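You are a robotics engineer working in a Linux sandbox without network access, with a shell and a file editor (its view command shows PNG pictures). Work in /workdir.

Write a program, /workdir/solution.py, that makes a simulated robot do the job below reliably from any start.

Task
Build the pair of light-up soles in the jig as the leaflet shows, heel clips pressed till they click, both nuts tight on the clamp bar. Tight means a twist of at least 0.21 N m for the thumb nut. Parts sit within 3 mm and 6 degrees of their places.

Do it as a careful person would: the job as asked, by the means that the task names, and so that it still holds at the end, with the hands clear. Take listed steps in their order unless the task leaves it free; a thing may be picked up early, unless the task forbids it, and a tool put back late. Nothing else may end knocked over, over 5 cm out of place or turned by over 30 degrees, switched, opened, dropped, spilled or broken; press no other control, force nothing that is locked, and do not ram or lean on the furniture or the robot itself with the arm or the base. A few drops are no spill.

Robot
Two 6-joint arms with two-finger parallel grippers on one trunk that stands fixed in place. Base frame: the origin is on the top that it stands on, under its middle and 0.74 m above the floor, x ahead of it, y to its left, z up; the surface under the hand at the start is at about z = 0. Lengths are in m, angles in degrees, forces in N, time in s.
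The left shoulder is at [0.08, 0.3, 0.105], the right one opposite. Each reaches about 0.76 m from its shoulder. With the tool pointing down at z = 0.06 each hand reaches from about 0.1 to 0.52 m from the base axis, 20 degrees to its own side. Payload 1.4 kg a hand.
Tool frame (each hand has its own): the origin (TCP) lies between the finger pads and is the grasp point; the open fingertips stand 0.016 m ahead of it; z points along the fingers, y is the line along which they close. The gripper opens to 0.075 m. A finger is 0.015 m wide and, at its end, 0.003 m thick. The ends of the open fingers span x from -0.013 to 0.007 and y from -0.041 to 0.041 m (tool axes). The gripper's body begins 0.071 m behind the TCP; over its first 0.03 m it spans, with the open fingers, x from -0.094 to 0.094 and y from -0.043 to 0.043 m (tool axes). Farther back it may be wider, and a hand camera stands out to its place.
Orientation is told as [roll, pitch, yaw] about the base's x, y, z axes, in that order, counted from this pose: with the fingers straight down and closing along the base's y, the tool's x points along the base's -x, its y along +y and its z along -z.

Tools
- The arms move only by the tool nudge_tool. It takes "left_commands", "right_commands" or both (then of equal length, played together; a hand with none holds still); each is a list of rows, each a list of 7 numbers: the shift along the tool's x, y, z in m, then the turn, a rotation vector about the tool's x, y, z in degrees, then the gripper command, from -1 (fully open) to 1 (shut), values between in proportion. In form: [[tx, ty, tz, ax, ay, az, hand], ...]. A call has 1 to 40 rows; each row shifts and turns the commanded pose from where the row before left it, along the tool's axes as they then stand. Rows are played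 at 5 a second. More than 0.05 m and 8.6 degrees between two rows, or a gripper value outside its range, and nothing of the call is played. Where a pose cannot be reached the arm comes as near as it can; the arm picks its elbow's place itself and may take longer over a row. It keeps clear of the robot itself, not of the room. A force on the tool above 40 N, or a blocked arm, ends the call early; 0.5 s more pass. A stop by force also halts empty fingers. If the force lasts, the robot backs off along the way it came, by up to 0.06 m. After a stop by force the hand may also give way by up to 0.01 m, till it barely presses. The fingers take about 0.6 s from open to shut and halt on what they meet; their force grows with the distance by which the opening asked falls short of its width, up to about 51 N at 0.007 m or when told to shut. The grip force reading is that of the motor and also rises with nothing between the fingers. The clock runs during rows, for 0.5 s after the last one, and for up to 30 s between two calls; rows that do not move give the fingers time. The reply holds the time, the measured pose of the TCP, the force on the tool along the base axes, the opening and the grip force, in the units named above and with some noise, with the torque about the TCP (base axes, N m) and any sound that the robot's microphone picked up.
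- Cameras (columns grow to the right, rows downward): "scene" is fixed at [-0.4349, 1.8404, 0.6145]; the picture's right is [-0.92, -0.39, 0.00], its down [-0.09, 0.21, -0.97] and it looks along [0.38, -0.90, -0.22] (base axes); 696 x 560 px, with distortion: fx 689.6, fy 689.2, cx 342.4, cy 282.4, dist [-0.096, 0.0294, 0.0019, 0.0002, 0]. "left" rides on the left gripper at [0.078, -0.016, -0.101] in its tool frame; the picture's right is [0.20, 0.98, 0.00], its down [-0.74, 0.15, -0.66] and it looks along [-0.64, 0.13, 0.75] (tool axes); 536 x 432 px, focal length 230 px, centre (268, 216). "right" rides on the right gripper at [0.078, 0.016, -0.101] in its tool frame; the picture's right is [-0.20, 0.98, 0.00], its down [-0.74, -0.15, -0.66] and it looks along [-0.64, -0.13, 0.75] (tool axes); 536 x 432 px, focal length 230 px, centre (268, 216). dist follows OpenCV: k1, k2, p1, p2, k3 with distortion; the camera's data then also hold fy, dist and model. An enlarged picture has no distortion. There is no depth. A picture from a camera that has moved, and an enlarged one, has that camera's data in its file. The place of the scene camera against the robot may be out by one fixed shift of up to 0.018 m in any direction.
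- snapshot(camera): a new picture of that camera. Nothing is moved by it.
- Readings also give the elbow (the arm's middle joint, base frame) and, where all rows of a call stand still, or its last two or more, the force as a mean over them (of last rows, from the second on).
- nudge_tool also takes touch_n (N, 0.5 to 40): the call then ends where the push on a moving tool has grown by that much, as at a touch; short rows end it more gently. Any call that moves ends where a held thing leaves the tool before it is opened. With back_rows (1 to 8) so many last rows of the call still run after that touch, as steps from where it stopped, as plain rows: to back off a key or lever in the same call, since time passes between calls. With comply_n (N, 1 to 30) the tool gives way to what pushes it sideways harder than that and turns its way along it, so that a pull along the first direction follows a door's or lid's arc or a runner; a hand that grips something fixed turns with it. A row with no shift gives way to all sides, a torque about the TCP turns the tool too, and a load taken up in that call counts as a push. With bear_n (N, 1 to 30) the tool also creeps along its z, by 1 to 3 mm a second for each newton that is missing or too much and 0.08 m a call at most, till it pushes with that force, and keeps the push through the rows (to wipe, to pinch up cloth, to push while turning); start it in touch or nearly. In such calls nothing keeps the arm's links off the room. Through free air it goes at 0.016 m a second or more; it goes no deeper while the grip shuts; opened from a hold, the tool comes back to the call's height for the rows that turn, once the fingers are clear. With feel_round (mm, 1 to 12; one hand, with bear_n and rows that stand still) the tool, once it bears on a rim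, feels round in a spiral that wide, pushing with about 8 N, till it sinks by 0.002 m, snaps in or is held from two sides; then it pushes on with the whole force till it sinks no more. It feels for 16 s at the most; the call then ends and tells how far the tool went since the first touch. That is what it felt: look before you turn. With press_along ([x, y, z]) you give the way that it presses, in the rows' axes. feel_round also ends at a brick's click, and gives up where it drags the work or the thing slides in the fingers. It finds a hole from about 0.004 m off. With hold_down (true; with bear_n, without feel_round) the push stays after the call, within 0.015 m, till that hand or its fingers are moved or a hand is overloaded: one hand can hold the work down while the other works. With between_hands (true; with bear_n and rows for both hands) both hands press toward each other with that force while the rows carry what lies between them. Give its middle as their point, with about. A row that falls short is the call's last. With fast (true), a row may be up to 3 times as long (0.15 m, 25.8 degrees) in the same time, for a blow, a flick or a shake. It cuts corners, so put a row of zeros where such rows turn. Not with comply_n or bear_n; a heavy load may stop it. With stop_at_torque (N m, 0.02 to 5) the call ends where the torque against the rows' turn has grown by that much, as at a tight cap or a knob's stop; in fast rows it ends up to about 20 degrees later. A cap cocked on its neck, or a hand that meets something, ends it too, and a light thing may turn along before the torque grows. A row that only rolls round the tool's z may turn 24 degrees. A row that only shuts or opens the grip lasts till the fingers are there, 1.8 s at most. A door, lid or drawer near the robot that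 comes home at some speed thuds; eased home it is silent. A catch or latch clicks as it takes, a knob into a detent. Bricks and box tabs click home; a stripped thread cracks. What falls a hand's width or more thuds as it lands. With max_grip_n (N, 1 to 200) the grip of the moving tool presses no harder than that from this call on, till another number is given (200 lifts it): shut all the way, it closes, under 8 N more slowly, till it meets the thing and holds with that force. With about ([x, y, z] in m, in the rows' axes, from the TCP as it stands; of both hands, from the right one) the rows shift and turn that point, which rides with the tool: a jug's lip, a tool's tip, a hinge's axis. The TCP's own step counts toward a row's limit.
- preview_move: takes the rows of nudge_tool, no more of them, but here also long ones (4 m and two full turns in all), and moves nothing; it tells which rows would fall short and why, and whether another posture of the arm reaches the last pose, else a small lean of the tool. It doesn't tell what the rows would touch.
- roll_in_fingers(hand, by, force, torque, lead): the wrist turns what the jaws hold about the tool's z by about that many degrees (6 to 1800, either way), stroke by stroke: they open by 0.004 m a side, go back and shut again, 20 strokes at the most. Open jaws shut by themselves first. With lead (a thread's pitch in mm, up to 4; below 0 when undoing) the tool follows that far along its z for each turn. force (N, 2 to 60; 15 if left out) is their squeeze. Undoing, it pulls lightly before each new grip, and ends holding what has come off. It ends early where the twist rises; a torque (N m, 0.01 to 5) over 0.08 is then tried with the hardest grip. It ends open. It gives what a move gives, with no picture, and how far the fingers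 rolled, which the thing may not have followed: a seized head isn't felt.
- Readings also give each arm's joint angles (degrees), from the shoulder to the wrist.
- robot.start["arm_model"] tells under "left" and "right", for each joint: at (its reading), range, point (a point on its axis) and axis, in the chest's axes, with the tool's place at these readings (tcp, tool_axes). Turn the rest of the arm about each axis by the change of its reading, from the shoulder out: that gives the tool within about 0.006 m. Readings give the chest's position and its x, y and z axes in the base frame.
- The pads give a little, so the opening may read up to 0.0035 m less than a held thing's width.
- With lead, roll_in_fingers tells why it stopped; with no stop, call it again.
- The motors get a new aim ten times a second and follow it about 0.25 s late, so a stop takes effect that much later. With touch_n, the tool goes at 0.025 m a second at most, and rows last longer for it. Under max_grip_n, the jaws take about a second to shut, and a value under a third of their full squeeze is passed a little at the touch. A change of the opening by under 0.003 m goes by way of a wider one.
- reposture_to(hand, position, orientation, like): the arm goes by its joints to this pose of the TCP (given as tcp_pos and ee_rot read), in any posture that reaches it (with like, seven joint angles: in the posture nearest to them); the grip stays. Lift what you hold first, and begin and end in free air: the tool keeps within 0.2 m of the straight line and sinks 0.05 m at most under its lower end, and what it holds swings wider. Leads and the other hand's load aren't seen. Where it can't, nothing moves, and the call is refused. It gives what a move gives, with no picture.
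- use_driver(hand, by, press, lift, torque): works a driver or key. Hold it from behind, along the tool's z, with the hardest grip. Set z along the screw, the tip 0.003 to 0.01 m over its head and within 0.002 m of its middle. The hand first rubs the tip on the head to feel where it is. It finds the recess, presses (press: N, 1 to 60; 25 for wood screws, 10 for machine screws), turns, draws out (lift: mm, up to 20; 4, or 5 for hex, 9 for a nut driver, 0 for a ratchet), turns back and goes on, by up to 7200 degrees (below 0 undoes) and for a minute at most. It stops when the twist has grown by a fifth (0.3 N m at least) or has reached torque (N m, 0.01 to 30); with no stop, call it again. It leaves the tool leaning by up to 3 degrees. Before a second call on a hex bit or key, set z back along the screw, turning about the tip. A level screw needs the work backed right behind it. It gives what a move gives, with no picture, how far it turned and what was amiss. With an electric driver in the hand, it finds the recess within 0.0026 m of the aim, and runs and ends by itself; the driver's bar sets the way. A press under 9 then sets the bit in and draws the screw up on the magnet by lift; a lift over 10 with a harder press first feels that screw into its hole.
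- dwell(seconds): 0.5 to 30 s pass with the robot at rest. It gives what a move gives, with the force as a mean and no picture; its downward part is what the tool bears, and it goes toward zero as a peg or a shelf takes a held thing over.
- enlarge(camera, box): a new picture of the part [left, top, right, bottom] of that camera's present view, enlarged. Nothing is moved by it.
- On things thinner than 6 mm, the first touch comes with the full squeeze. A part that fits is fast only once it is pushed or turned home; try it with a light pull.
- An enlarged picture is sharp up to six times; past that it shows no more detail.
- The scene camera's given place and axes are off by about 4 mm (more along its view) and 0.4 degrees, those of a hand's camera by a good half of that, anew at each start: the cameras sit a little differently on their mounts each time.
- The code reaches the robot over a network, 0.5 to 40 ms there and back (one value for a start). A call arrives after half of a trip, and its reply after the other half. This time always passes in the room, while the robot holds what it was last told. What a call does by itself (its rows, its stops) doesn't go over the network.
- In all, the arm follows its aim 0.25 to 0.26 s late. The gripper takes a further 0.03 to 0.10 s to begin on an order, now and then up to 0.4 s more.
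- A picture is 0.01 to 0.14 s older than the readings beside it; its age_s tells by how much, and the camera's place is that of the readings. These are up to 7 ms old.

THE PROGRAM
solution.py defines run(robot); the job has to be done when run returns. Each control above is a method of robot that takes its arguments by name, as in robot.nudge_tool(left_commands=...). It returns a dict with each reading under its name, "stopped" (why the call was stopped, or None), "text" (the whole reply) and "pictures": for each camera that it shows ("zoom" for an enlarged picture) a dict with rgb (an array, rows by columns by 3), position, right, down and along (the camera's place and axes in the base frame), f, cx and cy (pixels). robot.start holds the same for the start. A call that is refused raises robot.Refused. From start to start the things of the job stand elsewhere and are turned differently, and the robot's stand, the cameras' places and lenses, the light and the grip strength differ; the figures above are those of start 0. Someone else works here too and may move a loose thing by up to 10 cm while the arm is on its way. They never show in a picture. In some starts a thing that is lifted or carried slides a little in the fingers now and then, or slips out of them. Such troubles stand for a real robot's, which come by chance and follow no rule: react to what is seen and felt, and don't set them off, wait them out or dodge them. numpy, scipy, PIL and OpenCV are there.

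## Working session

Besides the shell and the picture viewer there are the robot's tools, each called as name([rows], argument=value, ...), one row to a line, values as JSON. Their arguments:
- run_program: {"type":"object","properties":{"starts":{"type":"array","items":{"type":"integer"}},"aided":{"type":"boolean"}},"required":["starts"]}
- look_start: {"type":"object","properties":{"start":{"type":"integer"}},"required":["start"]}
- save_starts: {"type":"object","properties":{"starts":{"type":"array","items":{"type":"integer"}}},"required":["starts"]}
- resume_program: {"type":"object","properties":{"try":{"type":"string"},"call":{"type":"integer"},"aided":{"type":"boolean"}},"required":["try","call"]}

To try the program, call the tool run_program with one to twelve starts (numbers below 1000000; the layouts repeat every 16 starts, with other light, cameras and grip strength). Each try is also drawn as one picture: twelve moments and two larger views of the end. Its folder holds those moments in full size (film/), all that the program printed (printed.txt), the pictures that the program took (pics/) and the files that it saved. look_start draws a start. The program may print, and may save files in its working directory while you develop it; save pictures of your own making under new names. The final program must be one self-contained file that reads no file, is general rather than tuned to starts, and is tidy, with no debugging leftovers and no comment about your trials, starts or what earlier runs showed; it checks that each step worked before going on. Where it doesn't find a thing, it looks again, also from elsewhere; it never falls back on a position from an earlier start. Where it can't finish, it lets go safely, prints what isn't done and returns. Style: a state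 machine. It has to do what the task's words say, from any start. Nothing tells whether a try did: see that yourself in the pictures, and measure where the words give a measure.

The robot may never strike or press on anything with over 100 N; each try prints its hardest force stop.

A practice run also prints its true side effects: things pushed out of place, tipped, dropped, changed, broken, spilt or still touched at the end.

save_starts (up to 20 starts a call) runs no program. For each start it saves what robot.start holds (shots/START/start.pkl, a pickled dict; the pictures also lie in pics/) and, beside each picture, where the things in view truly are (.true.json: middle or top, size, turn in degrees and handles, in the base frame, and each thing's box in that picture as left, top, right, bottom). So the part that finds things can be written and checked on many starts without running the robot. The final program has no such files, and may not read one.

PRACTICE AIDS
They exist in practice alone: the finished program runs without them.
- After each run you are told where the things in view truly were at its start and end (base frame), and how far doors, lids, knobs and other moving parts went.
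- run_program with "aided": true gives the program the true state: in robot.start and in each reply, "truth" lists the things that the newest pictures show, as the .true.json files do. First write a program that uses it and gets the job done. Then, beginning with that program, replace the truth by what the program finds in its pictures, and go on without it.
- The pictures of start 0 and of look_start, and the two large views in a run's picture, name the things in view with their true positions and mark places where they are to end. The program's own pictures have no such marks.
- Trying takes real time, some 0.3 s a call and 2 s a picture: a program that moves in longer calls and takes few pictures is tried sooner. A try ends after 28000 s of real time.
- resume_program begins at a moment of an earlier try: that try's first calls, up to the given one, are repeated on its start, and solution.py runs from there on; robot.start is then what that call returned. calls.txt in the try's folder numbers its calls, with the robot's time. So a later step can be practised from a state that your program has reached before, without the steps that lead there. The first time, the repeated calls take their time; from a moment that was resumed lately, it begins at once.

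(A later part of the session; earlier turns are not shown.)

```bash
cd /workdir; cat src/i_job.py | head -330
```

```text
# ------------------------------------------------------------------------------------- the job

ORDER = ("outsole", "midsole", "light module", "gel pad", "arch shank", "heel clip", "insole",
         "clamp bar", "thumb nut")
STEPS = [(name, side) for name in ORDER for side in ((0,) if name == "clamp bar" else (1, -1))]
# Heights over a part's seat (mm): where it meets the rim, and under which it has gone in.
ENTRY = {"outsole": (12, 1.5), "midsole": (8, 1.2), "light module": (12, 9.8), "gel pad": (12, 9.8),
         "arch shank": (12, 9.8), "heel clip": (8, 4), "insole": (4, 2.7),
         "clamp bar": (STUD_TOP - POST_TOP, 2), "thumb nut": (16, 11.5)}
SWAY = {"outsole": 1, "midsole": 1, "insole": 1, "clamp bar": 0.7}
SUPPORT = {"outsole": 0.9, "midsole": 0.9, "arch shank": 0.55, "thumb nut": 0.5}
TAMP_AT = {"outsole": (0, 0, 3), "midsole": (14, 0, 20), "insole": (10, 0, 4)}
GAUGED = ("outsole", "midsole", "clamp bar")
NUT_GAP = 43 * MM
TIGHT = 0.4
MOST_TRIES = 24
SURVEY = ((0.15, 0.11, range(75, -61, -45)), (0.23, 0.14, range(-60, 71, 26)),
          (0.33, 0.12, range(80, -61, -20)), (0.44, 0.15, range(-60, 81, 20)))
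SECOND_SURVEY = ((0.18, 0.12, range(88, -61, -29)), (0.28, 0.11, range(-50, 91, 20)),
                 (0.39, 0.11, range(90, -51, -20)), (0.49, 0.12, range(-50, 71, 20)))


def stations_of(rings):
    return [(swing * DEG, reach, height) for reach, height, swings in rings for swing in swings]


class Pecks:
    """Tracks where a seat may truly be, in the hand's axes, around the place where it is seen."""
    OFFSETS = np.stack(np.meshgrid(*[np.linspace(-4, 4, 25) * MM] * 2), -1).reshape(-1, 2)

    def __init__(self):
        self.belief = np.exp(-0.5 * np.sum((self.OFFSETS / [1.3 * MM, 1.1 * MM]) ** 2, 1))

    def chance(self, offset):
        return 0.8 * np.exp(-(np.linalg.norm(self.OFFSETS - offset, axis=1) / (1.3 * MM)) ** 4)

    def best(self):
        return max(self.OFFSETS, key=lambda offset: self.belief @ self.chance(offset))

    def rule_out(self, offset):
        self.belief *= 1 - self.chance(offset)


class Job:
    """The state machine. Each state is a method that returns the name of the next one."""

    def __init__(self, robot):
        self.robot, self.hands = robot, [Hand(robot, name) for name in HANDS]
        self.bench = self.main = self.planner = self.move = self.busy = self.lost = None
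        self.built, self.tries, self.state = {}, collections.Counter(), "survey"
        self.misses, self.tamped = [], False

    def advance(self):
        """Runs the present state and gives the next one."""
        try:
            return getattr(self, self.state)()
        except (Trouble, self.robot.Refused) as trouble:
            print(f"{self.state}: {trouble}")
            self.tries[self.step] += 1
            if self.state in ("give_up", "finish"):
                return None
            return "recover" if self.tries[self.step] < MOST_TRIES else "give_up"

    @property
    def step(self):
        return next((step for step in STEPS if step not in self.built), None)

    def seat_of(self, name, side):
        """What a part rests on, and the part's pose on it."""
        jig = self.bench.jig
        if name == "outsole":
            return jig, flat_pose(0, side * SLOT * MM, (PLATE_TOP + 0.3) * MM)
        if name == "clamp bar":
            return jig, flat_pose(STUD[0] * MM, 0, POST_TOP * MM, np.pi / 2)
        if name == "thumb nut":
            return jig, flat_pose(STUD[0] * MM, side * STUD[1] * MM, BAR_TOP * MM)
        if name == "midsole":
            return self.built["outsole", side], flat_pose(0, 0, 3.2 * MM)
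        if name in POCKETS:
            place = (POCKETS[name][0], -0.5 * side, MIDSOLE_TOP - 12)
        else:
            place = (0, 0, MIDSOLE_TOP) if name == "insole" else (-66.2, -0.45 * side, MIDSOLE_TOP - 7.3)
        return self.built["midsole", side], pose(None, np.array(place) * MM)

    # ------------------------------------------------------------------------------- moving about

    def park(self, hand):
        goal = hand.within_reach(hand.polar(60 * DEG, 0.2, 0.15))
        self.go(hand, goal) if self.bench else hand.travel(goal)

    def use(self, hand):
        """Gets the other hand out of the way."""
        if self.busy not in (None, hand):
            self.park(self.busy)
        self.busy = hand

    def go(self, hand, goal):
        """Takes the lowest way to a pose that keeps hand and load clear of everything."""
        chart, routes = self.bench.heights(hand.load, margin=12 * MM), []
        for height in np.array([45, 65, 85, 110]) * MM:
            start, end = hand.raised(hand.frame, height), hand.raised(goal, height)
            for route in ([start, end], [start, hand.drawn_in(start), hand.drawn_in(end), end]):
                routes.append((self.bench.headroom(chart, hand.swept(route)), route))
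            if max(room for room, _ in routes) > 15 * MM:
                break
        route = max(routes, key=lambda entry: min(entry[0], 15 * MM))[1]
        hand.travel(*route, goal)

    def back_off(self, hand, distance):
        hand.slide(hand.within_reach(hand.frame @ flat_pose(0, 0, distance)), pace=8 * MM)

    # ------------------------------------------------------------------------------------ looking

    def look(self, hand, points):
        view = hand.view()
        hand.enlarge(view, points)
        return view

    def sweep(self, hand, stations):
        """Takes a picture from each of some places over the bench."""
        views = []
        for station in stations:
            goal = hand.within_reach(hand.polar(*station))
            if not self.bench:
                hand.travel(goal, pace=40 * MM)
            elif self.bench.headroom(self.bench.heights(), apply(goal, hand.outline())) > 10 * MM:
                self.go(hand, goal)
            views.append(hand.view())
        return views

    def lookouts(self):
        """Hands, with places to look from: around a lost part first, then over the whole bench."""
        hands = self.hands
        if self.lost:
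            hands = sorted(hands, key=lambda hand: self.lost.distance(hand.foot))
            x, y, _ = self.lost.frame[:3, 3] - hands[0].foot
            swing, reach = hands[0].side * np.arctan2(y, x), np.hypot(x, y)
            for ahead, asides in ((0.0, [0]), (-0.08, [-0.07, 0.07]), (0.05, [0.08, -0.08])):
                yield hands[0], [(swing + aside / reach, np.clip(reach + ahead, 0.15, 0.49), 0.11)
                                 for aside in asides]
        for hand in hands:
            yield hand, stations_of(SECOND_SURVEY)

    def gauge_load(self, view):
        """Measures how the part sits in the fingers."""
        hand, to_camera = view.hand, inverse(view.hand.mount)
        fit = fit_with_care(view.pictures, [(hand.load.shape, to_camera @ hand.hold)], to_camera,
                            [5 * MM, 1 * MM, 1.2 * MM, 1 * DEG, 4 * DEG, 2 * DEG], 3 * MM,
                            shifts=[(slid, 0) for slid in (0, 3, -3, 6, -6, 9, -9)])
        if fit.support < 0.65:
            raise Trouble(f"the {hand.load.name} does not sit right in the fingers")
        hand.hold = hand.mount @ fit.frame @ hand.hold

    def gauge(self, view, things, doubt, reach, shifts=()):
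        """Fits things in the jig as one, minding what hides them.

        Gives the fit and the pose in which the first of them is seen.
        """
        hand, to_camera = view.hand, inverse(view.camera)
        bodies = [(thing.shape, to_camera @ thing.frame) for thing in things]
        others = [(other.shape, to_camera @ other.frame) for other in self.bench.things
                  if other not in (*things, hand.load) and other.distance(self.bench.jig.frame[:3, 3]) < 0.25]
        if hand.load:
            others.append((hand.load.shape, inverse(hand.mount) @ hand.hold))
        fit = fit_with_care(view.pictures, bodies, bodies[0][1],
                            np.array(doubt) * ([MM] * 3 + [DEG] * 3), reach, others, shifts)
        return fit, view.camera @ fit.frame

    def restack(self):
        for thing in self.built.values():
            thing.frame = thing.base.frame @ thing.seat

    def gauge_jig(self, view):
        """Measures where the jig stands as seen from here."""
        jig = self.bench.jig
        stack = [thing for thing in self.built.values() if thing.name in GAUGED]
        fit, frame = self.gauge(view, [jig] + stack, [3, 3, 1.5, 0.4, 0.4, 0.6], 5 * MM)
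        if fit.support < 0.6:
            raise Trouble("the jig does not look as it should")
        seen = inverse(view.frame) @ frame
        view.hand.calibration.learn(view.joints, seen, fit.spread, 0.0, jig)
        jig.frame = view.frame @ seen
        self.restack()

    def gauge_part(self, view, thing):
        """Measures where a built-in part lies within its play."""
        fit, frame = self.gauge(view, [thing], [1.5, 1.5, 0.4, 0.2, 0.2, 1.5], 3 * MM)
        if fit.support < 0.6:
            raise Trouble(f"the {thing.name} in the jig does not look as it should")
        self.note_seat(thing, frame)

    def note_seat(self, thing, frame):
        seat = inverse(thing.base.frame) @ frame
        thing.seat = flat_pose(*seat[:2, 3], thing.seat[2, 3], yaw_of(seat))
        self.restack()

    def gauge_base(self, view):
        self.gauge_jig(view)
        if self.move.base.name == "midsole" and self.move.thing.name != "insole":
            self.gauge_part(view, self.move.base)

    def spot(self, view, thing):
        """Measures a loose part anew where it is expected. Tells whether it is there."""
        fit, seen = measure(view, thing, 5 * MM, NEARBY)
        if fit.support < 0.9:
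            second = recognise(view, thing.name, thing.frame[:2, 3], 15 * MM, thing.frame[2, 3],
                               True, (thing.side,))
            if second and second[1].support > fit.support:
                _, fit, seen = second
        if fit.support < 0.75 or not is_genuine(view, thing, seen):
            return False
        take_in(view, thing, fit, seen)
        view.hand.calibration.forget(thing)
        return True

    # --------------------------------------------------------------------------- states: fetching

    def survey(self):
        """Each hand looks the bench over, finds the parts and learns its own errors from them."""
        for hand in self.hands:
            self.park(hand)
        views, found = {}, {}
        for hand in self.hands:
            views[hand] = self.sweep(hand, stations_of(SURVEY))
            hand.travel(hand.drawn_in(hand.frame))
            self.park(hand)
            hand.find_mount(views[hand])
            found[hand] = [thing for name, repeats in SIGHTINGS.items() for thing in
                           find_all(views[hand], name, repeats, STAND_TOP * (name == "insole"))]
            for thing in found[hand]:
                if thing.lies_level:
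                    thing.frame = hand.calibration.place(thing, thing.frame[2, 3])
            for landmark in list(hand.calibration.landmarks):
                if landmark.name != "jig":
                    hand.calibration.forget(landmark)
        jigs = [(thing.distance(hand.foot), i) for i, hand in enumerate(self.hands)
                for thing in found[hand] if thing.name == "jig"]
        if not jigs:
            raise Trouble("the jig is nowhere to be seen")
        self.main, helper = self.hands[min(jigs)[1]], self.hands[1 - min(jigs)[1]]
        join_worlds(helper, found[helper], found[self.main])
        things = []
        sightings = [(thing.merit - thing.distance(hand.foot), thing)
                     for hand in self.hands for thing in found[hand]]
        for _, thing in sorted(sightings, key=lambda sighting: -sighting[0]):
            kin = [other for other in things if other.name == thing.name]
            if len(kin) < COUNTS[thing.name] and all(
                    other.distance(thing.frame[:3, 3]) > 25 * MM for other in kin):
                things.append(thing)
        self.bench = Bench(things, sum(views.values(), []))
        self.planner = Planner(self.bench, [self.main, helper], self.main)
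        return "choose"

    def choose(self):
        """Picks the part for the next step and plans its move."""
        if self.step is None:
            return "finish"
        self.tries[self.step] += 1
        if self.tries[self.step] > MOST_TRIES:
            return "give_up"
        name, side = self.step
        base, seat = self.seat_of(name, side)
        place, self.move = base.frame @ seat, None
        loose = [thing for thing in self.bench.things
                 if thing.name == name and thing.base is None and thing.side in (0, side)]
        if self.lost or not loose:
            return "search"
        thing = min(loose, key=lambda thing: thing.distance(place[:3, 3]))
        if self.is_phantom(thing):
            self.lost = thing
            return "search"
        self.move = self.planner.plan(thing, place)
        self.move.base, self.move.seat = base, inverse(base.frame) @ self.move.goal
        return "approach"

    def is_phantom(self, thing):
        """Whether the hands have come for a part in vain at this place before, and again."""
        return sum(thing.distance(miss) < 12 * MM for miss in self.misses) > 1

    def search(self):
        """Looks for a part that was moved, has slipped from the fingers or was overlooked."""
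        name, side = self.step
        kin = [thing for thing in self.bench.things if thing.name == name and thing is not self.lost]
        for hand, stations in self.lookouts():
            self.use(hand)
            hand.opening = WIDE_OPEN
            views, found = self.sweep(hand, stations), []
            for level in (0.0, STAND_TOP, 2 * STAND_TOP):
                found += find_all(views, name, 1, level, askew=True)
            for thing in found:
                hand.calibration.forget(thing)
            found = [thing for thing in found if thing.side in (0, side)
                     and self.bench.supports(thing) and not self.is_phantom(thing)
                     and all(other.distance(thing.frame[:3, 3]) > 20 * MM for other in kin)]
            if found:
                best = max(found, key=lambda thing: thing.merit + 0.05 * thing.lies_level)
                if self.lost:
                    self.bench.things.remove(self.lost)
                    if best.distance(self.lost.frame[:3, 3]) < 10 * MM:
                        best.failures = self.lost.failures
                self.bench.add(best)
                self.lost = None
                return "choose"
        self.misses.clear()
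        self.tries[self.step] += MOST_TRIES // 3
        raise Trouble(f"the {name} is nowhere to be seen")

    def approach(self):
        """Goes over the part and measures where it lies now."""
        hand, thing, grasp = self.move.hand, self.move.thing, self.move.grasp
        self.use(hand)
        hand.opening, expected = self.move.gap, thing.frame
        self.go(hand, hand.within_reach(self.move.grip_frame @ flat_pose(0, 0, 45 * MM)))
        if not self.spot(self.look(hand, thing.corners()), thing):
            thing.failures[hand.name, grasp.label] += 1
            self.misses.append(thing.frame[:3, 3])
            self.lost = thing
            return "search"
        shift = difference(expected, thing.frame)
        turned = wrap(shift[5], SYMMETRY.get(thing.name, 2 * np.pi))
        thing.frame = moved(thing.frame, [0, 0, 0, 0, 0, turned - shift[5]])
        return "grip" if np.linalg.norm(shift[:3]) < 10 * MM and abs(turned) < 10 * DEG else "choose"

    def grip(self):
        hand, thing, grasp = self.move.hand, self.move.thing, self.move.grasp
        goal, slack = self.move.grip_frame, self.move.slack
        hand.slide(goal @ Planner.BACK_OFF)
        hand.settle(goal @ Planner.BACK_OFF, 1 * MM, 2 * MM, tries=3)
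```

```bash
cd /workdir; cat src/i_job.py | tail -n +331
```

```text
        hand.slide(goal, pace=6 * MM)
        hand.settle(goal, 1 * MM, 0.8 * MM, tries=3 if slack else 7)
        if thing.name == "insole" and goal[2, 3] < 8 * MM:
            hand.press(2)
        if hand.frame[2, 3] > goal[2, 3] + 3 * MM + slack:
            raise Trouble(f"the fingers did not get down beside the {thing.name}")
        hand.shut()
        if not grasp.fits(hand.gap):
            if hand.gap < grasp.width:
                self.misses.append(thing.frame[:3, 3])
            raise Trouble(f"the fingers missed the {thing.name}")
        hand.load, hand.hold = thing, inverse(hand.frame) @ thing.frame
        hand.hold[1, 3] = inverse(grasp.frame)[1, 3]
        hand.slide(goal @ Planner.BACK_OFF, pace=8 * MM, rest=0)
        return "fit" if self.move.final else "ferry"

    def ferry(self):
        """Sets the part down on the bench, where it can be taken with a better grasp."""
        hand, thing = self.move.hand, self.move.thing
        goal = self.move.goal @ self.move.grasp.frame
        self.go(hand, hand.raised(goal, 18 * MM))
        hand.slide(hand.raised(goal, 3 * MM), pace=6 * MM)
        hand.press(3)
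        thing.frame = hand.frame @ hand.hold
        thing.frame = flat_pose(*thing.frame[:2, 3], 0, yaw_of(thing.frame))
        thing.lies_level = True
        thing.failures.clear()
        hand.release(self.move.gap)
        hand.slide(goal @ Planner.BACK_OFF)
        return "choose"

    # ---------------------------------------------------------------------------- states: fitting

    @property
    def place(self):
        return self.move.base.frame @ self.move.seat

    def over_seat(self, height):
        """The pose of the hand that holds its load at a height over the seat."""
        return shifted(self.place, height * UP) @ inverse(self.main.hold)

    def take_aim(self):
        """Measures the load and its seat in one view."""
        hand = self.main
        view = self.look(hand, np.vstack([hand.load.corners(self.place),
                                          hand.load.corners(hand.frame @ hand.hold)]))
        self.gauge_load(view)
        self.gauge_base(view)

    def fit(self):
        """Brings the part over its seat and takes aim, once from afar and once from close by."""
        hand, entry = self.main, ENTRY[self.move.thing.name][0] * MM
        self.go(hand, hand.within_reach(self.over_seat(entry + 25 * MM)))
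        self.take_aim()
        hand.slide(hand.within_reach(self.over_seat(entry + 5 * MM)), pace=6 * MM, rest=2)
        self.take_aim()
        hand.sounds, self.tamped = "", hand.load.name in ("heel clip", "clamp bar", "thumb nut")
        return "insert"

    def is_in(self):
        """Whether the part is past the rim, or the fingertips are down on what it is to lie on."""
        height = difference(self.over_seat(0), self.main.frame)[2]
        return height < max(ENTRY[self.move.thing.name][1] * MM, self.main.hold[2, 3] + 1.2 * MM)

    def insert(self):
        """Sets the part down on its seat; if it stays on the rim, lifts it and aims anew."""
        hand, name, pecks = self.main, self.move.thing.name, Pecks()
        entry = ENTRY[name][0] * MM
        for _ in range(10):
            goal = self.over_seat(entry + 2 * MM) @ flat_pose(*pecks.best())
            hand.settle(goal, 0.4 * MM, 1.2 * MM, 0.3 * DEG)
            hand.press(4)
            pecks.rule_out((inverse(self.over_seat(entry)) @ hand.frame)[:2, 3])
            if not self.is_in():
                hand.wiggle(3 * MM, SWAY.get(name, 2) * DEG, 4)
                hand.press(4)
            if self.is_in():
                return {"heel clip": "snap", "thumb nut": "screw"}.get(name, "let_go")
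            rise = difference(hand.frame, self.over_seat(entry + 6 * MM))[2]
            hand.slide(shifted(hand.frame, rise * UP), pace=4 * MM)
            hand.settle(self.over_seat(entry + 5 * MM), 1.2 * MM, 1.2 * MM, 0.6 * DEG, tries=2)
            self.take_aim()
        raise Trouble(f"the {name} does not go in")

    def snap(self):
        """Presses a heel clip harder and harder till it is heard to click."""
        hand = self.main
        for force in (8, 13, 18, 24):
            hand.press(force)
            if "snap" in hand.sounds or "click" in hand.sounds:
                return "let_go"
        raise Trouble("the heel clip does not click")

    def let_go(self):
        hand = self.main
        hand.press(7)
        above = self.over_seat(45 * MM)
        self.move.thing.frame = self.place
        if hand.load.name == "outsole":
            self.bench.jig.shape = jig_shape(bare_slots=(-1,) if hand.load.side > 0 else ())
        hand.release(hand.gap + (20 if hand.load.name == "insole" else 9) * MM)
        hand.slide(hand.within_reach(above), rest=2)
        return "check"

    def take_nut(self, force):
        """Rolls back over the nut and grips it. Gives its axis and the yaw that ends the stroke."""
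        hand, centre = self.main, self.place[:3, 3] + 8 * MM * UP
        yaws = hand.facing + np.arange(100, -101, -5) * DEG
        room = hand.calibration.room(np.array([flat_pose(*centre, yaw) for yaw in yaws]))
        yaws = yaws[room > min(2 * DEG, np.median(room) - 1 * DEG)]
        yaws = max(np.split(yaws, np.flatnonzero(np.diff(yaws) < -6 * DEG) + 1), key=len)
        hand.roll_to(yaws[0], centre, 18 * DEG, fast=True)
        hand.settle(flat_pose(*centre, yaws[0]), 1.5 * MM, 1.5 * MM, 1.5 * DEG, tries=2)
        hand.shut(force)
        if not self.move.grasp.fits(hand.gap):
            raise Trouble("the thumb nut is not on its stud")
        return centre, yaws[-1]

    def screw(self):
        """Runs the nut down its stud, stroke by stroke, till it meets the bar."""
        hand, turned = self.main, 0.0
        if hand.load:
            hand.load.frame, self.move.on_stud = self.place, True
            hand.release(NUT_GAP)
        while turned < 10 * 360 * DEG:
            centre, end = self.take_nut(28)
            turned += max(wrap(yaw_of(hand.frame) - end - np.pi) + np.pi, 30 * DEG)
            stopped = hand.roll_to(end, centre, 14 * DEG, fast=True, stop_at_torque=0.12)
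            self.open_off_nut()
            if stopped:
                return "tighten"
        raise Trouble("the thumb nut does not run down")

    def open_off_nut(self):
        if not self.move.grasp.fits(self.main.gap):
            raise Trouble("the fingers slid off the thumb nut")
        self.main.open(NUT_GAP)

    def tighten(self):
        """Turns the nut on with the hardest grip till it answers twice with enough twist."""
        hand, twists = self.main, [0.0, 0.0]
        self.take_nut(200)
        while min(twists[-2:]) < TIGHT and len(twists) < 40 and self.move.grasp.fits(hand.gap):
            hand.play([hand.aim @ flat_pose(0, 0, 0, -1.5 * DEG)], rest=2, max_grip_n=200)
            twists.append(hand.twist)
        self.open_off_nut()
        if min(twists[-2:]) < TIGHT:
            self.tries[self.step] += 1
            return "screw" if self.tries[self.step] < MOST_TRIES else "give_up"
        self.back_off(hand, 40 * MM)
        return "check"

    def find_nut(self):
        """Looks whether a nut that the fingers have lost is still on its stud."""
        hand, nut = self.main, self.move.thing
        above = flat_pose(*self.place[:3, 3] + 50 * MM * UP, hand.facing)
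        hand.slide(hand.within_reach(above), rest=2)
        view = self.look(hand, nut.corners(self.place))
        self.gauge_base(view)
        nut.frame = shifted(self.place, 4 * MM * UP)
        if self.gauge(view, [nut], [1, 1, 4, 1, 1, 1], 5 * MM)[0].support < 0.6:
            self.lost, self.move = nut, None
            return "search"
        goal = flat_pose(*self.place[:3, 3] + 8 * MM * UP, hand.facing)
        hand.slide(goal @ Planner.BACK_OFF)
        hand.settle(goal @ Planner.BACK_OFF, 1.5 * MM, 2 * MM, 1.5 * DEG)
        hand.slide(goal, pace=6 * MM)
        return "screw"

    def check(self):
        """Looks whether the part has come to lie in its place."""
        hand, thing = self.main, self.move.thing
        view = self.look(hand, thing.corners())
        self.gauge_base(view)
        thing.frame = self.place
        self.gauge(view, [thing], [2, 2, 4, 4, 4, 3], 3 * MM)
        fit, frame = self.gauge(view, [thing], [1.5, 1.5, 0.4, 0.2, 0.2, 1.5], 3 * MM)
        miss = difference(self.place, frame)
        if fit.support < SUPPORT.get(thing.name, 0.8) or np.linalg.norm(miss[:2]) > 2.2 * MM:
            if self.tamped:
                raise Trouble(f"the {thing.name} does not sit in its place")
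            return "tamp"
        thing.base, thing.seat, thing.lies_level = self.move.base, self.move.seat, False
        self.built[self.step], self.misses = thing, []
        if thing.name in GAUGED:
            self.note_seat(thing, frame)
        return "choose"

    def tamp(self):
        """Presses a part that stands proud home with the shut fingertips."""
        hand, thing = self.main, self.move.thing
        self.tamped, hand.opening = True, 4 * MM
        above = hand.frame
        point = apply(self.place, np.array(TAMP_AT.get(thing.name, (0, 0, 12))) * MM)
        goal = pose(self.over_seat(0)[:3, :3], point + 14 * MM * UP)
        hand.slide(shifted(goal, 12 * MM * UP), goal, pace=6 * MM)
        hand.settle(goal, 1 * MM, 2 * MM, tries=2)
        hand.press(5)
        hand.wiggle(2 * MM, 0, 5)
        hand.opening = self.move.gap
        hand.slide(goal, above, rest=2)
        return "check"

    # --------------------------------------------------------------------------- states: setbacks

    def recover(self):
        """Backs off after a setback; a part that is still held goes to a free spot."""
        hand, move = self.busy, self.move
        if not self.bench:
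            return "survey"
        if not move:
            return "choose"
        if move.on_stud:
            hand.open(NUT_GAP)
            self.back_off(hand, 35 * MM)
            return "find_nut"
        move.thing.failures[hand.name, move.grasp.label] += 1
        if hand.load and move.grasp.fits(hand.gap):
            self.back_off(hand, 25 * MM)
            base, seat = self.seat_of(*self.step)
            self.planner.set_down([move], self.planner.fitting_grasps(move.thing, base.frame @ seat))
            return "ferry"
        if hand.load:
            place = hand.frame @ hand.hold
            move.thing.frame = flat_pose(*place[:2, 3], 0, yaw_of(place))
            self.lost, hand.load = move.thing, None
        move.thing.lies_level &= move.thing.frame[2, 3] == level_of(move.thing.name, move.thing.frame)
        self.move = None
        hand.open(move.gap)
        self.back_off(hand, 30 * MM)
        return "choose"

    def give_up(self):
        """Sets down what is held and says what is left undone."""
        undone = [{1: "left ", -1: "right ", 0: ""}[side] + name
                  for name, side in STEPS if (name, side) not in self.built]
        print("Not done: " + ", ".join(undone))
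        hand = self.busy
        if hand and hand.load:
            try:
                if self.recover() == "ferry":
                    self.ferry()
            except (Trouble, self.robot.Refused):
                hand.press(3)
                hand.release(hand.gap + 9 * MM)
        elif hand and hand.opening < hand.gap - 1 * MM:
            hand.open(hand.gap + 9 * MM)
        return "finish"

    def finish(self):
        if self.busy:
            self.park(self.busy)
        if self.step is None:
            print("Both soles are built and clamped.")


def run(robot):
    job = Job(robot)
    while job.state:
        job.state = job.advance()
```

```bash
cd /workdir; cat src/e_hand.py src/f_scene.py | head -500
```

```text
ONE_STEP = np.repeat([8 * MM, 4 * DEG], 3)
# Slices of a finger (mm): the way from its tip, how far it spreads along x, and its thickness.
FINGER = np.array([(0, 6, 3), (14, 19, 5.5), (27, 30, 7.6), (68, 70, 26), (80, 80, 30)])
BOB = np.array([0, -0.5, -1.2, 1.4, 0, 0]) * DEG


class Trouble(Exception):
    """A step did not work out; the state machine decides how to go on."""


def finger_sections(gap):
    """Corners of the slices of both fingers, from the tips back, in the grip frame."""
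    return [np.array([[(x, side * (gap / MM / 2 + y), z) for x in (-5.8, far) for y in (-1, thick)]
                      for z, far, thick in FINGER]) * MM for side in (1, -1)]


@functools.lru_cache(maxsize=200)
def hand_points(gap):
    """Points spread over the outside of a hand and its camera, in the grip frame."""
    points, shares = [], np.linspace(0, 1, 8)[:, None, None]
    for slices in finger_sections(gap + 3 * MM):
        for low, high in zip(slices, slices[1:]):
            for corners in np.linspace(low, high, 3, endpoint=False):
                points += list(corners[:2] + shares * (corners[2:] - corners[:2]))
    body = [(x, y, z) for x in (-10, 25, 60, 98) for y in (-65, -20, 20, 65) for z in (87, 160)]
    camera = [(x, y, z) for x, z in ((-97, 103), (-111, 121)) for y in (-42, -20, 0, 20, 42)]
    return np.vstack(points + [np.array(body + camera) * MM])


def told_pose(shot):
    axes = np.transpose([shot["right"], shot["down"], shot["along"]])
    return pose(nearest_rotation(axes), shot["position"])


class View:
    """Pictures that a hand took from one place."""

    def __init__(self, hand, joints):
        self.hand, self.joints, self.pictures = hand, joints, []

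    @property
    def frame(self):
        return self.hand.calibration.true_frame(self.joints)

    @property
    def camera(self):
        return self.frame @ self.hand.mount


class Hand:
    """One arm with its gripper and camera. Poses given to it and by it are true ones."""

    def __init__(self, robot, name):
        self.robot, self.name, self.side = robot, name, 1 if name == "left" else -1
        self.linkage = Linkage(robot.start, name)
        self.calibration = Calibration(self.linkage)
        self.opening, self.bench = WIDE_OPEN, np.array([80.0, 120.0, 130.0])
        self.load = self.hold = None
        self.sounds = ""
        self.read(robot.start)
        self.aim = self.reading
        self.mount = self.told_mount = inverse(self.reading) @ told_pose(robot.start["pictures"][name])

    def read(self, reply):
        angles = Rotation.from_euler("xyz", reply[self.name + "_ee_rot"], degrees=True)
        self.reading = pose(angles.as_matrix() @ TOOL_DOWN, reply[self.name + "_tcp_pos"]) @ GRIP
        self.joints = self.linkage.joints_at(self.reading)
        self.gap = reply[self.name + "_finger_gap"]
        self.force = np.array(reply[self.name + "_ft_force"])
        self.twist = reply[self.name + "_torque"][2]
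        self.sounds += reply.get("heard") or ""
        return reply

    @property
    def frame(self):
        return self.calibration.true_frame(self.joints)

    @property
    def facing(self):
        """The yaw of the hand when its wrist is not rolled."""
        return self.joints[0] * self.linkage.senses[0]

    @property
    def foot(self):
        return apply(self.calibration.anchor, self.linkage.foot)

    def reading_for(self, frame):
        return self.linkage.chain(self.calibration.joints_for(frame))[0]

    def rows_to(self, aims):
        """The rows of a call that leads through some motor poses."""
        rows, grip = [], np.clip(1 - 2 * self.opening / WIDE_OPEN, -1, 1)
        for before, aim in zip([self.aim] + aims, aims):
            step = GRIP @ inverse(before) @ aim @ inverse(GRIP)
            rows.append([float(value) for value in (*step[:3, 3], *turn_vector(step) / DEG, grip)])
        return {self.name + "_commands": rows}

    def play(self, aims, rest=0, heed=0.25, **options):
        """Sends the hand through motor poses in one call and gives the reply.

        The share `heed` of the hand's lag is put down to sag, and made up for in later moves.
        """
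        reply = self.read(self.robot.nudge_tool(**self.rows_to(aims + aims[-1:] * rest), **options))
        self.aim = aims[-1]
        yielded = reply["stopped"] or "bear_n" in options
        if yielded or "out of reach" in reply["text"]:
            self.aim = self.reading
        elif not options:
            self.heed_lag(heed)
        return reply

    def heed_lag(self, share):
        self.aim = moved(self.aim, share * difference(self.aim, self.reading))

    def follow(self, path, pace, rest):
        """Plays a dense path of motor poses, easing in and out, at `pace` metres a row."""
        steps = np.array([difference(a, b) for a, b in zip(path, path[1:])])
        lengths = np.maximum(np.linalg.norm(steps[:, :3], axis=1) / pace,
                             np.linalg.norm(steps[:, 3:], axis=1) / min(7 * DEG, pace * 4))
        marks = np.r_[0, np.cumsum(lengths + 1e-9)]
        count = int(marks[-1] * 1.2) + 2
        speeds = np.minimum(np.minimum(np.arange(count), np.arange(count)[::-1]) + 0.7, 2.5)
        speeds = np.ones(count) if count < 14 else speeds
        aims = []
        for mark in np.cumsum(speeds) / speeds.sum() * marks[-1]:
            i = min(np.searchsorted(marks, mark) - 1, len(steps) - 1)
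            aims.append(moved(path[i], steps[i] * (mark - marks[i]) / (marks[i + 1] - marks[i])))
        for first in range(0, count, 36):
            reply = self.play(aims[first:first + 36], rest if first + 36 >= count else 0)
            if reply["stopped"]:
                raise Trouble(f"the {self.name} arm was stopped: {reply['stopped']}")
        if not self.is_near(path[-1]) and np.linalg.norm(self.force) < 8:
            miss = difference(self.reading, path[-1]).clip(-2 * ONE_STEP, 2 * ONE_STEP)
            self.play([moved(self.aim, miss / 2), moved(self.aim, miss)], rest=2)
        if not self.is_near(path[-1]):
            raise Trouble(f"the {self.name} arm did not get to its goal")

    def is_near(self, aim):
        miss = difference(aim, self.reading)
        return np.linalg.norm(miss[:3]) < 15 * MM and np.linalg.norm(miss[3:]) < 7 * DEG

    def travel(self, *frames, pace=30 * MM, rest=2):
        """Goes through poses by even turns of the joints."""
        joints, path = self.linkage.joints_at(self.aim), [self.aim]
        for frame in frames:
            goal = self.calibration.joints_for(frame)
            count = int(np.abs(goal - joints).max() / (4 * DEG)) + 1
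            path += [self.linkage.chain(joints + (goal - joints) * (i + 1) / count)[0]
                     for i in range(count)]
            joints = goal
        self.follow(path, pace, rest)

    def slide(self, *frames, pace=12 * MM, rest=1):
        """Goes through poses on straight lines."""
        self.follow([self.aim] + [self.reading_for(frame) for frame in frames], pace, rest)

    def settle(self, frame, level, height, angle=0.5 * DEG, tries=6):
        """Edges the hand to a pose, asking less with each try.

        Each step is a small bob, so that the joints always stop on the same side of their friction.
        """
        for leeway in 1 + np.arange(tries) / 5:
            miss = difference(self.frame, frame)
            errors = np.linalg.norm(miss[:2]), abs(miss[2]), np.linalg.norm(miss[3:])
            if np.all(errors < leeway * np.array([level, height, angle])):
                self.heed_lag(0.4)
                return
            aim = moved(self.aim, 0.8 * miss.clip(-ONE_STEP, ONE_STEP))
            joints = self.linkage.joints_at(aim)
            bob = [self.linkage.chain(joints + share * BOB)[0] for share in (1, 1, 0.5)]
            self.play(bob + [aim], rest=1, heed=0)

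    def press(self, force, rows=4, **options):
        """Lets the hand creep along its fingers till it bears on something."""
        for _ in range(4):
            reply = self.play([self.aim] * rows, bear_n=force, **options)
            if reply["stopped"]:
                raise Trouble(f"the {self.name} arm was stopped: {reply['stopped']}")
            if options or self.force @ self.reading[:3, 2] > 0.5 * force:
                break
        return reply

    def wiggle(self, radius, sway, force):
        """Bears on something and circles once, so that a part on a rim finds its way in."""
        angles = np.pi + np.arange(9) * np.pi / 4
        steps = [[radius * np.cos(a), radius * np.sin(a), 0, 0, 0, sway * np.sin(2 * a)] for a in angles]
        self.play([moved(self.aim, step) for step in steps] + [self.aim], bear_n=force)

    def roll_to(self, yaw, centre, step, **options):
        """Rolls about an upright axis, `step` a row. Tells whether the call was stopped."""
        sweep = wrap(yaw - self.facing) - wrap(yaw_of(self.frame) - self.facing)
        shares = np.linspace(1, 0, int(abs(sweep) / step) + 2)[1:37]
        aims = [self.reading_for(flat_pose(*centre, yaw - share * sweep)) for share in shares]
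        return bool(self.play(aims, **options)["stopped"])

    def release(self, gap):
        """Takes the weight off the load and lets go of it."""
        self.play([self.aim @ flat_pose(0, 0, 2 * MM)])
        self.open(gap)
        self.load = None

    def open(self, gap):
        self.opening = min(gap, WIDE_OPEN)
        self.play([self.aim] * 2)

    def shut(self, force=200):
        self.opening = 0.0
        self.play([self.aim] * 2, max_grip_n=force)

    def picture(self, shot):
        picture = Picture(shot, self.bench)
        to_camera = inverse(self.mount)
        for slices in finger_sections(self.gap):
            for low, high in zip(slices, slices[1:]):
                picture.cover(apply(to_camera, np.vstack([low, high])), 0.006)
        body = [(x, y, z) for x in (-14, 100) for y in (-75, 75) for z in (75, 120)]
        picture.cover(apply(to_camera, np.array(body) * MM), 0.01)
        return picture

    def view(self):
        shot = self.robot.snapshot(camera=self.name)["pictures"][self.name]
        colour = bench_colour(shot["rgb"])
        self.bench = self.bench if colour is None else colour
        view = View(self, self.linkage.joints_at(told_pose(shot) @ inverse(self.told_mount)))
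        view.pictures.append(self.picture(shot))
        return view

    def enlarge(self, view, points):
        """Adds an enlarged picture of some points to a view that was just taken."""
        wide = view.pictures[0]
        pixels = wide.project(apply(inverse(view.camera), points)).clip(0, wide.size)
        size = wide.size * np.clip(((np.ptp(pixels, axis=0) + 24) / wide.size).max(), 0.2, 1)
        corner = np.clip((pixels.min(0) + pixels.max(0) - size) / 2, 0, wide.size - size)
        box = [int(value) for value in (*corner, *(corner + size))]
        view.pictures.append(
            self.picture(self.robot.enlarge(camera=self.name, box=box)["pictures"]["zoom"]))

    def find_mount(self, views):
        """Learns where the camera truly sits from where it sees the open fingers."""
        pivot, steps = inverse(self.told_mount), []
        for view in views:
            picture = copy.copy(view.pictures[0])
            picture.free = np.ones_like(picture.free)
            fit = fit_edges([picture], [(SHAPES["fingers", 0], pivot)], pivot,
                            [3 * MM] * 3 + [0.15 * DEG] * 3, 5 * MM)
            steps.append(np.r_[fit.support, fit.step])
        best = sorted(steps, key=lambda step: -step[0])[:max(3, len(steps) // 3)]
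        self.mount = inverse(pivot @ moved(np.eye(4), np.median(best, 0)[1:]))

    def polar(self, swing, reach, height, lean=0.0):
        """A pose given from the arm's foot; `swing` counts outward, away from the other arm."""
        return (flat_pose(*self.foot, self.side * swing)
                @ pose(turn([0, -lean, 0]), (reach, 0, height)))

    def clears_itself(self, frame):
        """Whether the hand can come down to a pose without meeting its own arm."""
        if np.linalg.norm((frame @ [0, 0, 0.13, 1])[:2] - self.foot[:2]) > 0.19:
            return True
        outside = shifted(frame, unit((frame[:3, 3] - self.foot) * [1, 1, 0]) * 0.1)
        frames = [outside, frame @ flat_pose(0, 0, 45 * MM), shifted(frame, -3 * MM * frame[:3, 0]), frame]
        rows = self.rows_to([self.reading_for(frame) for frame in frames])
        return "robot's body" not in self.robot.preview_move(**rows)["text"]

    def within_reach(self, frame):
        """The pose, leant and rolled back as little as the joints' limits ask for."""
        outward = unit((frame[:3, 3] - self.foot) * [1, 1, 0])
        roll = self.linkage.solve(frame)[0][5] * self.linkage.senses[5]
        for rolled in (frame, frame @ flat_pose(0, 0, 0, np.clip(roll, -100 * DEG, 100 * DEG) - roll)):
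            leant = np.array([moved(rolled, np.r_[0, 0, 0, np.cross(outward, UP) * lean])
                              for lean in sorted(np.arange(-20, 50, 2) * DEG, key=abs)])
            reached = self.calibration.room(leant) > 1.5 * DEG
            if reached.any():
                return leant[reached.argmax()]
        raise Trouble(f"the {self.name} arm cannot reach {frame[:3, 3].round(2)}")

    def outline(self):
        """Points on the hand and on what it holds, in the grip frame."""
        points = hand_points(round(max(self.gap, self.opening), 3))
        if self.load is None:
            return points
        edges = self.load.shape.edges[::4, :3] * [MM, MM, 0]
        return np.vstack([points, apply(self.hold, edges)])

    def raised(self, frame, height):
        """The pose drawn back along the fingers till hand and load are at a height."""
        for _ in range(2):
            rise = max(0.0, height - apply(frame, self.outline())[:, 2].min())
            frame = self.within_reach(shifted(frame, frame[:3, 2] * rise / frame[2, 2]))
        return frame

    def drawn_in(self, frame):
        outward = (frame[:3, 3] - self.foot) * [1, 1, 0]
        return self.within_reach(shifted(frame, unit(outward) * min(0, 0.3 - np.linalg.norm(outward))))

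    def swept(self, frames):
        """Points that hand and load pass on the way through some poses."""
        joints = [self.linkage.solve(inverse(self.calibration.anchor) @ frame)[0] for frame in frames]
        path = [self.calibration.anchor @ self.linkage.chain(between)[0]
                for start, end in zip(joints, joints[1:])
                for between in np.linspace(start, end, int(np.abs(end - start).max() / (2 * DEG)) + 2)]
        outline = self.outline()
        return np.vstack([apply(frame, outline) for frame in path])


# ------------------------------------------------------------------------------------ the bench

STAND_TOP = 18 * MM
SOLES = ("outsole", "midsole", "insole")
SYMMETRY = {"light module": np.pi, "arch shank": np.pi, "gel pad": np.pi, "clamp bar": np.pi,
            "thumb nut": 10 * DEG}
COUNTS = {"jig": 1, "outsole": 2, "midsole": 2, "insole": 2, "clamp bar": 1, "light module": 2,
          "arch shank": 2, "gel pad": 2, "heel clip": 2, "thumb nut": 2}
SIGHTINGS = {"outsole": 3, "midsole": 3, "clamp bar": 2, "jig": 4, "insole": 1, "heel clip": 1,
             "gel pad": 1, "light module": 1, "arch shank": 1, "thumb nut": 1}


class Thing:
    """A part or the jig. Once a part is built in, it has a `base` and a `seat`: its pose on it."""

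    def __init__(self, name, side, frame, merit=0.0):
        self.name, self.side, self.frame, self.merit = name, side, frame, merit
        self.shape, self.lies_level = SHAPES[name, side], True
        self.base = self.seat = None
        self.failures = collections.Counter()

    def corners(self, frame=None):
        outline = self.shape.outline * MM
        points = [np.c_[outline, np.full(len(outline), z)] for z in (0, self.shape.height)]
        return apply(self.frame if frame is None else frame, np.vstack(points))

    def distance(self, point):
        return np.linalg.norm(self.frame[:2, 3] - point[:2])

    def matches(self, other):
        turned = wrap(yaw_of(self.frame) - yaw_of(other.frame), SYMMETRY.get(self.name, 2 * np.pi))
        return (self.name, self.side) == (other.name, other.side) and abs(turned) < 20 * DEG


def sides_of(name):
    return (1, -1) if name in SOLES else (0,)


def level_of(name, frame):
    """The height of what a loose thing lies on."""
    return STAND_TOP if name == "insole" and frame[2, 3] > STAND_TOP / 2 else 0.0


def shown_share(view, thing):
    points = apply(inverse(view.camera) @ thing.frame, thing.shape.edges[:, :3] * MM)
    return view.pictures[0].shows(view.pictures[0].project(points)).mean()


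def is_above_bench(view, thing, seen):
    return -5 * MM < thing.corners(view.frame @ seen)[:, 2].min() < STUD_TOP * MM


def is_genuine(view, thing, seen):
    """Tells a black part from a shadow or an empty pocket of its size."""
    if thing.shape.colour != "black":
        return True
    picture, face = view.pictures[0], np.vstack([thing.shape.outline * share for share in (0.3, 0.6)])
    points = np.c_[face * MM, np.full(len(face), thing.shape.height)]
    pixels = picture.project(apply(inverse(view.hand.mount) @ seen, points))
    return likeness("black", picture.sample(pixels[None]), picture.bench).mean() > 0.6


def measure(view, thing, reach, shifts=()):
    """Fits a loose thing to a view, starting from its pose; gives the fit and the pose seen."""
    tilt = np.clip(2 * np.sqrt(view.hand.calibration.spread[3, 3]), 1.5 * DEG, 4 * DEG)
    tilt = tilt if thing.lies_level else 10 * DEG
    start = inverse(view.camera) @ thing.frame
    doubt = [10 * MM, 10 * MM, 0.15 * tilt - 2 * MM, tilt, tilt, 8 * DEG]
    fit = fit_with_care(view.pictures, [(thing.shape, start)], start, doubt, reach, shifts=shifts)
    return fit, view.hand.mount @ fit.frame


def measure_askew(view, thing):
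    """As `measure`, for a part that may have come to lie tilted on something."""
    start, doubt = inverse(view.camera) @ thing.frame, np.repeat([12 * MM, 15 * DEG], 3)
    fits = [fit_edges(view.pictures, [(thing.shape, start)], start, doubt, 3 * MM + thing.shape.radius / 15,
                      start=[0, 0, 0, roll * DEG, pitch * DEG, 0])
            for roll, pitch in ((0, 0), (22, 0), (-22, 0), (0, 12), (0, -12))]
    fit = max(fits, key=lambda fit: fit.support)
    return fit, view.hand.mount @ fit.frame


def take_in(view, thing, fit, seen):
    """Lets a thing that lies level teach the arm, and notes where it is."""
    calibration, level = view.hand.calibration, level_of(thing.name, view.frame @ seen)
    thing.lies_level = calibration.learn(view.joints, seen, fit.spread, level, thing)
    thing.frame = calibration.place(thing, level) if thing.lies_level else view.frame @ seen
    thing.merit = fit.support


def recognise(view, name, centre, leeway, level, askew, sides=None, axis=None):
    """The best sighting (thing, fit, pose seen) of a kind of thing near a point, or None."""
    picture, camera, trials = view.pictures[0], view.camera, []
    period = SYMMETRY.get(name, 2 * np.pi)
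    for side in sides or sides_of(name):
        shape = SHAPES[name, side]
        step = np.clip(7 * MM / shape.radius, 3 * DEG, 10 * DEG)
        angles = np.arange(0, period, step)
        if axis is not None:
            angles = angles[np.abs(wrap(angles - axis, np.pi)) < 13 * DEG]
        matches = match_outline(picture, camera, shape, centre, level, leeway, angles)
        score, frame = max(matches, key=lambda match: match[0])
        trials.append((score, side, frame))
        turned = [match for match in matches if abs(wrap(yaw_of(match[1]) - yaw_of(frame))) > 2]
        if turned and (name in SOLES or name == "jig"):
            score, frame = max(turned, key=lambda match: match[0])
            trials.append((score, side, frame))
    sightings = []
    for score, side, frame in trials:
        thing = Thing(name, side, frame)
        if score > 0.25 and shown_share(view, thing) > 0.5:
            fit, seen = measure(view, thing, 7 * MM if thing.shape.radius > 50 * MM else 3 * MM)
            if 0.45 < fit.support < 0.93:
                thing.frame = flat_pose(*(view.frame @ seen)[:2, 3], level, yaw_of(view.frame @ seen))
                fit, seen = max((fit, seen), measure(view, thing, 4 * MM), key=lambda pair: pair[0].support)
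            sightings.append((thing, fit, seen))
            if askew and fit.support < 0.94:
                tilted, seen = measure_askew(view, thing)
                if tilted.support > max(fit.support + 0.04, 0.85) and is_above_bench(view, thing, seen):
                    sightings.append((thing, tilted, seen))
    best = max((sighting for sighting in sightings if is_genuine(view, sighting[0], sighting[2])),
               key=lambda sighting: sighting[1].support, default=None)
    return best if best and best[1].support > 0.7 else None


def rim_of(pixels):
    """The pixels that lie just around a patch."""
    return (pixels[:, None] + 2 * np.array([(1, 1), (1, -1), (-1, 1), (-1, -1)])).reshape(-1, 2)


def candidates(view, name, level, bench_around):
    """Where a kind of thing may lie in a view: distance, middle and direction of its length."""
    picture, camera, shape = view.pictures[0], view.camera, SHAPES[name, sides_of(name)[0]]
    height = level + shape.height * 0.7
    for pixels, around in blobs(picture, shape.colour):
        points = on_plane(picture, camera, pixels[::1 + len(pixels) // 3000], height)[:, :2]
        centre, size, angle = cv2.minAreaRect(points.astype(np.float32))
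        distance = np.linalg.norm(centre - camera[:2, 3])
        fits = 1.1 < max(size) / shape.radius < 2.4 + 20 * MM / shape.radius
        whole, large = picture.shows(rim_of(pixels), 1).all(), shape.radius > 50 * MM
        if distance < 0.42 and fits and around >= bench_around and (whole or large):
            slender = large and max(size) > 1.7 * min(size) and name != "jig"
            axis = (angle + 90 * (size[1] > size[0])) * DEG if slender else None
            yield distance + 0.2 * (not whole), np.array(centre), axis


def find_all(views, name, repeats, level, askew=False):
    """The things of a kind that some views show, each measured in the best few of them.

    With `askew` they may also lie tilted, and on other things than the bench.
    """
    shape, things, tried = SHAPES[name, sides_of(name)[0]], [], []
    near = min(shape.radius + 10 * MM, 35 * MM)
    ranked = [(*candidate, view) for view in views
              for candidate in candidates(view, name, level, 0.0 if askew else 0.25)]
    for _, centre, axis, view in sorted(ranked, key=lambda candidate: candidate[0]):
        tries = [found for place, found in tried if np.linalg.norm(place - centre) < near]
        if sum(tries) >= repeats or len(tries) >= repeats + 3:
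            continue
        sighting = recognise(view, name, centre, max(10 * MM, shape.radius / 2), level, askew,
                             axis=axis)
        tried.append((centre, bool(sighting)))
        if sighting:
            thing, fit, seen = sighting
            thing.frame = view.frame @ seen
            known = next((other for other in things if other.distance(thing.frame[:3, 3]) < near), None)
            if known is None:
                take_in(view, thing, fit, seen)
                things.append(thing)
            elif known.matches(thing):
                view.hand.calibration.learn(view.joints, seen, fit.spread, level, known)
                known.merit = max(known.merit, fit.support)
            elif fit.support > known.merit:
                take_in(view, thing, fit, seen)
                things[things.index(known)] = thing
    return things
```

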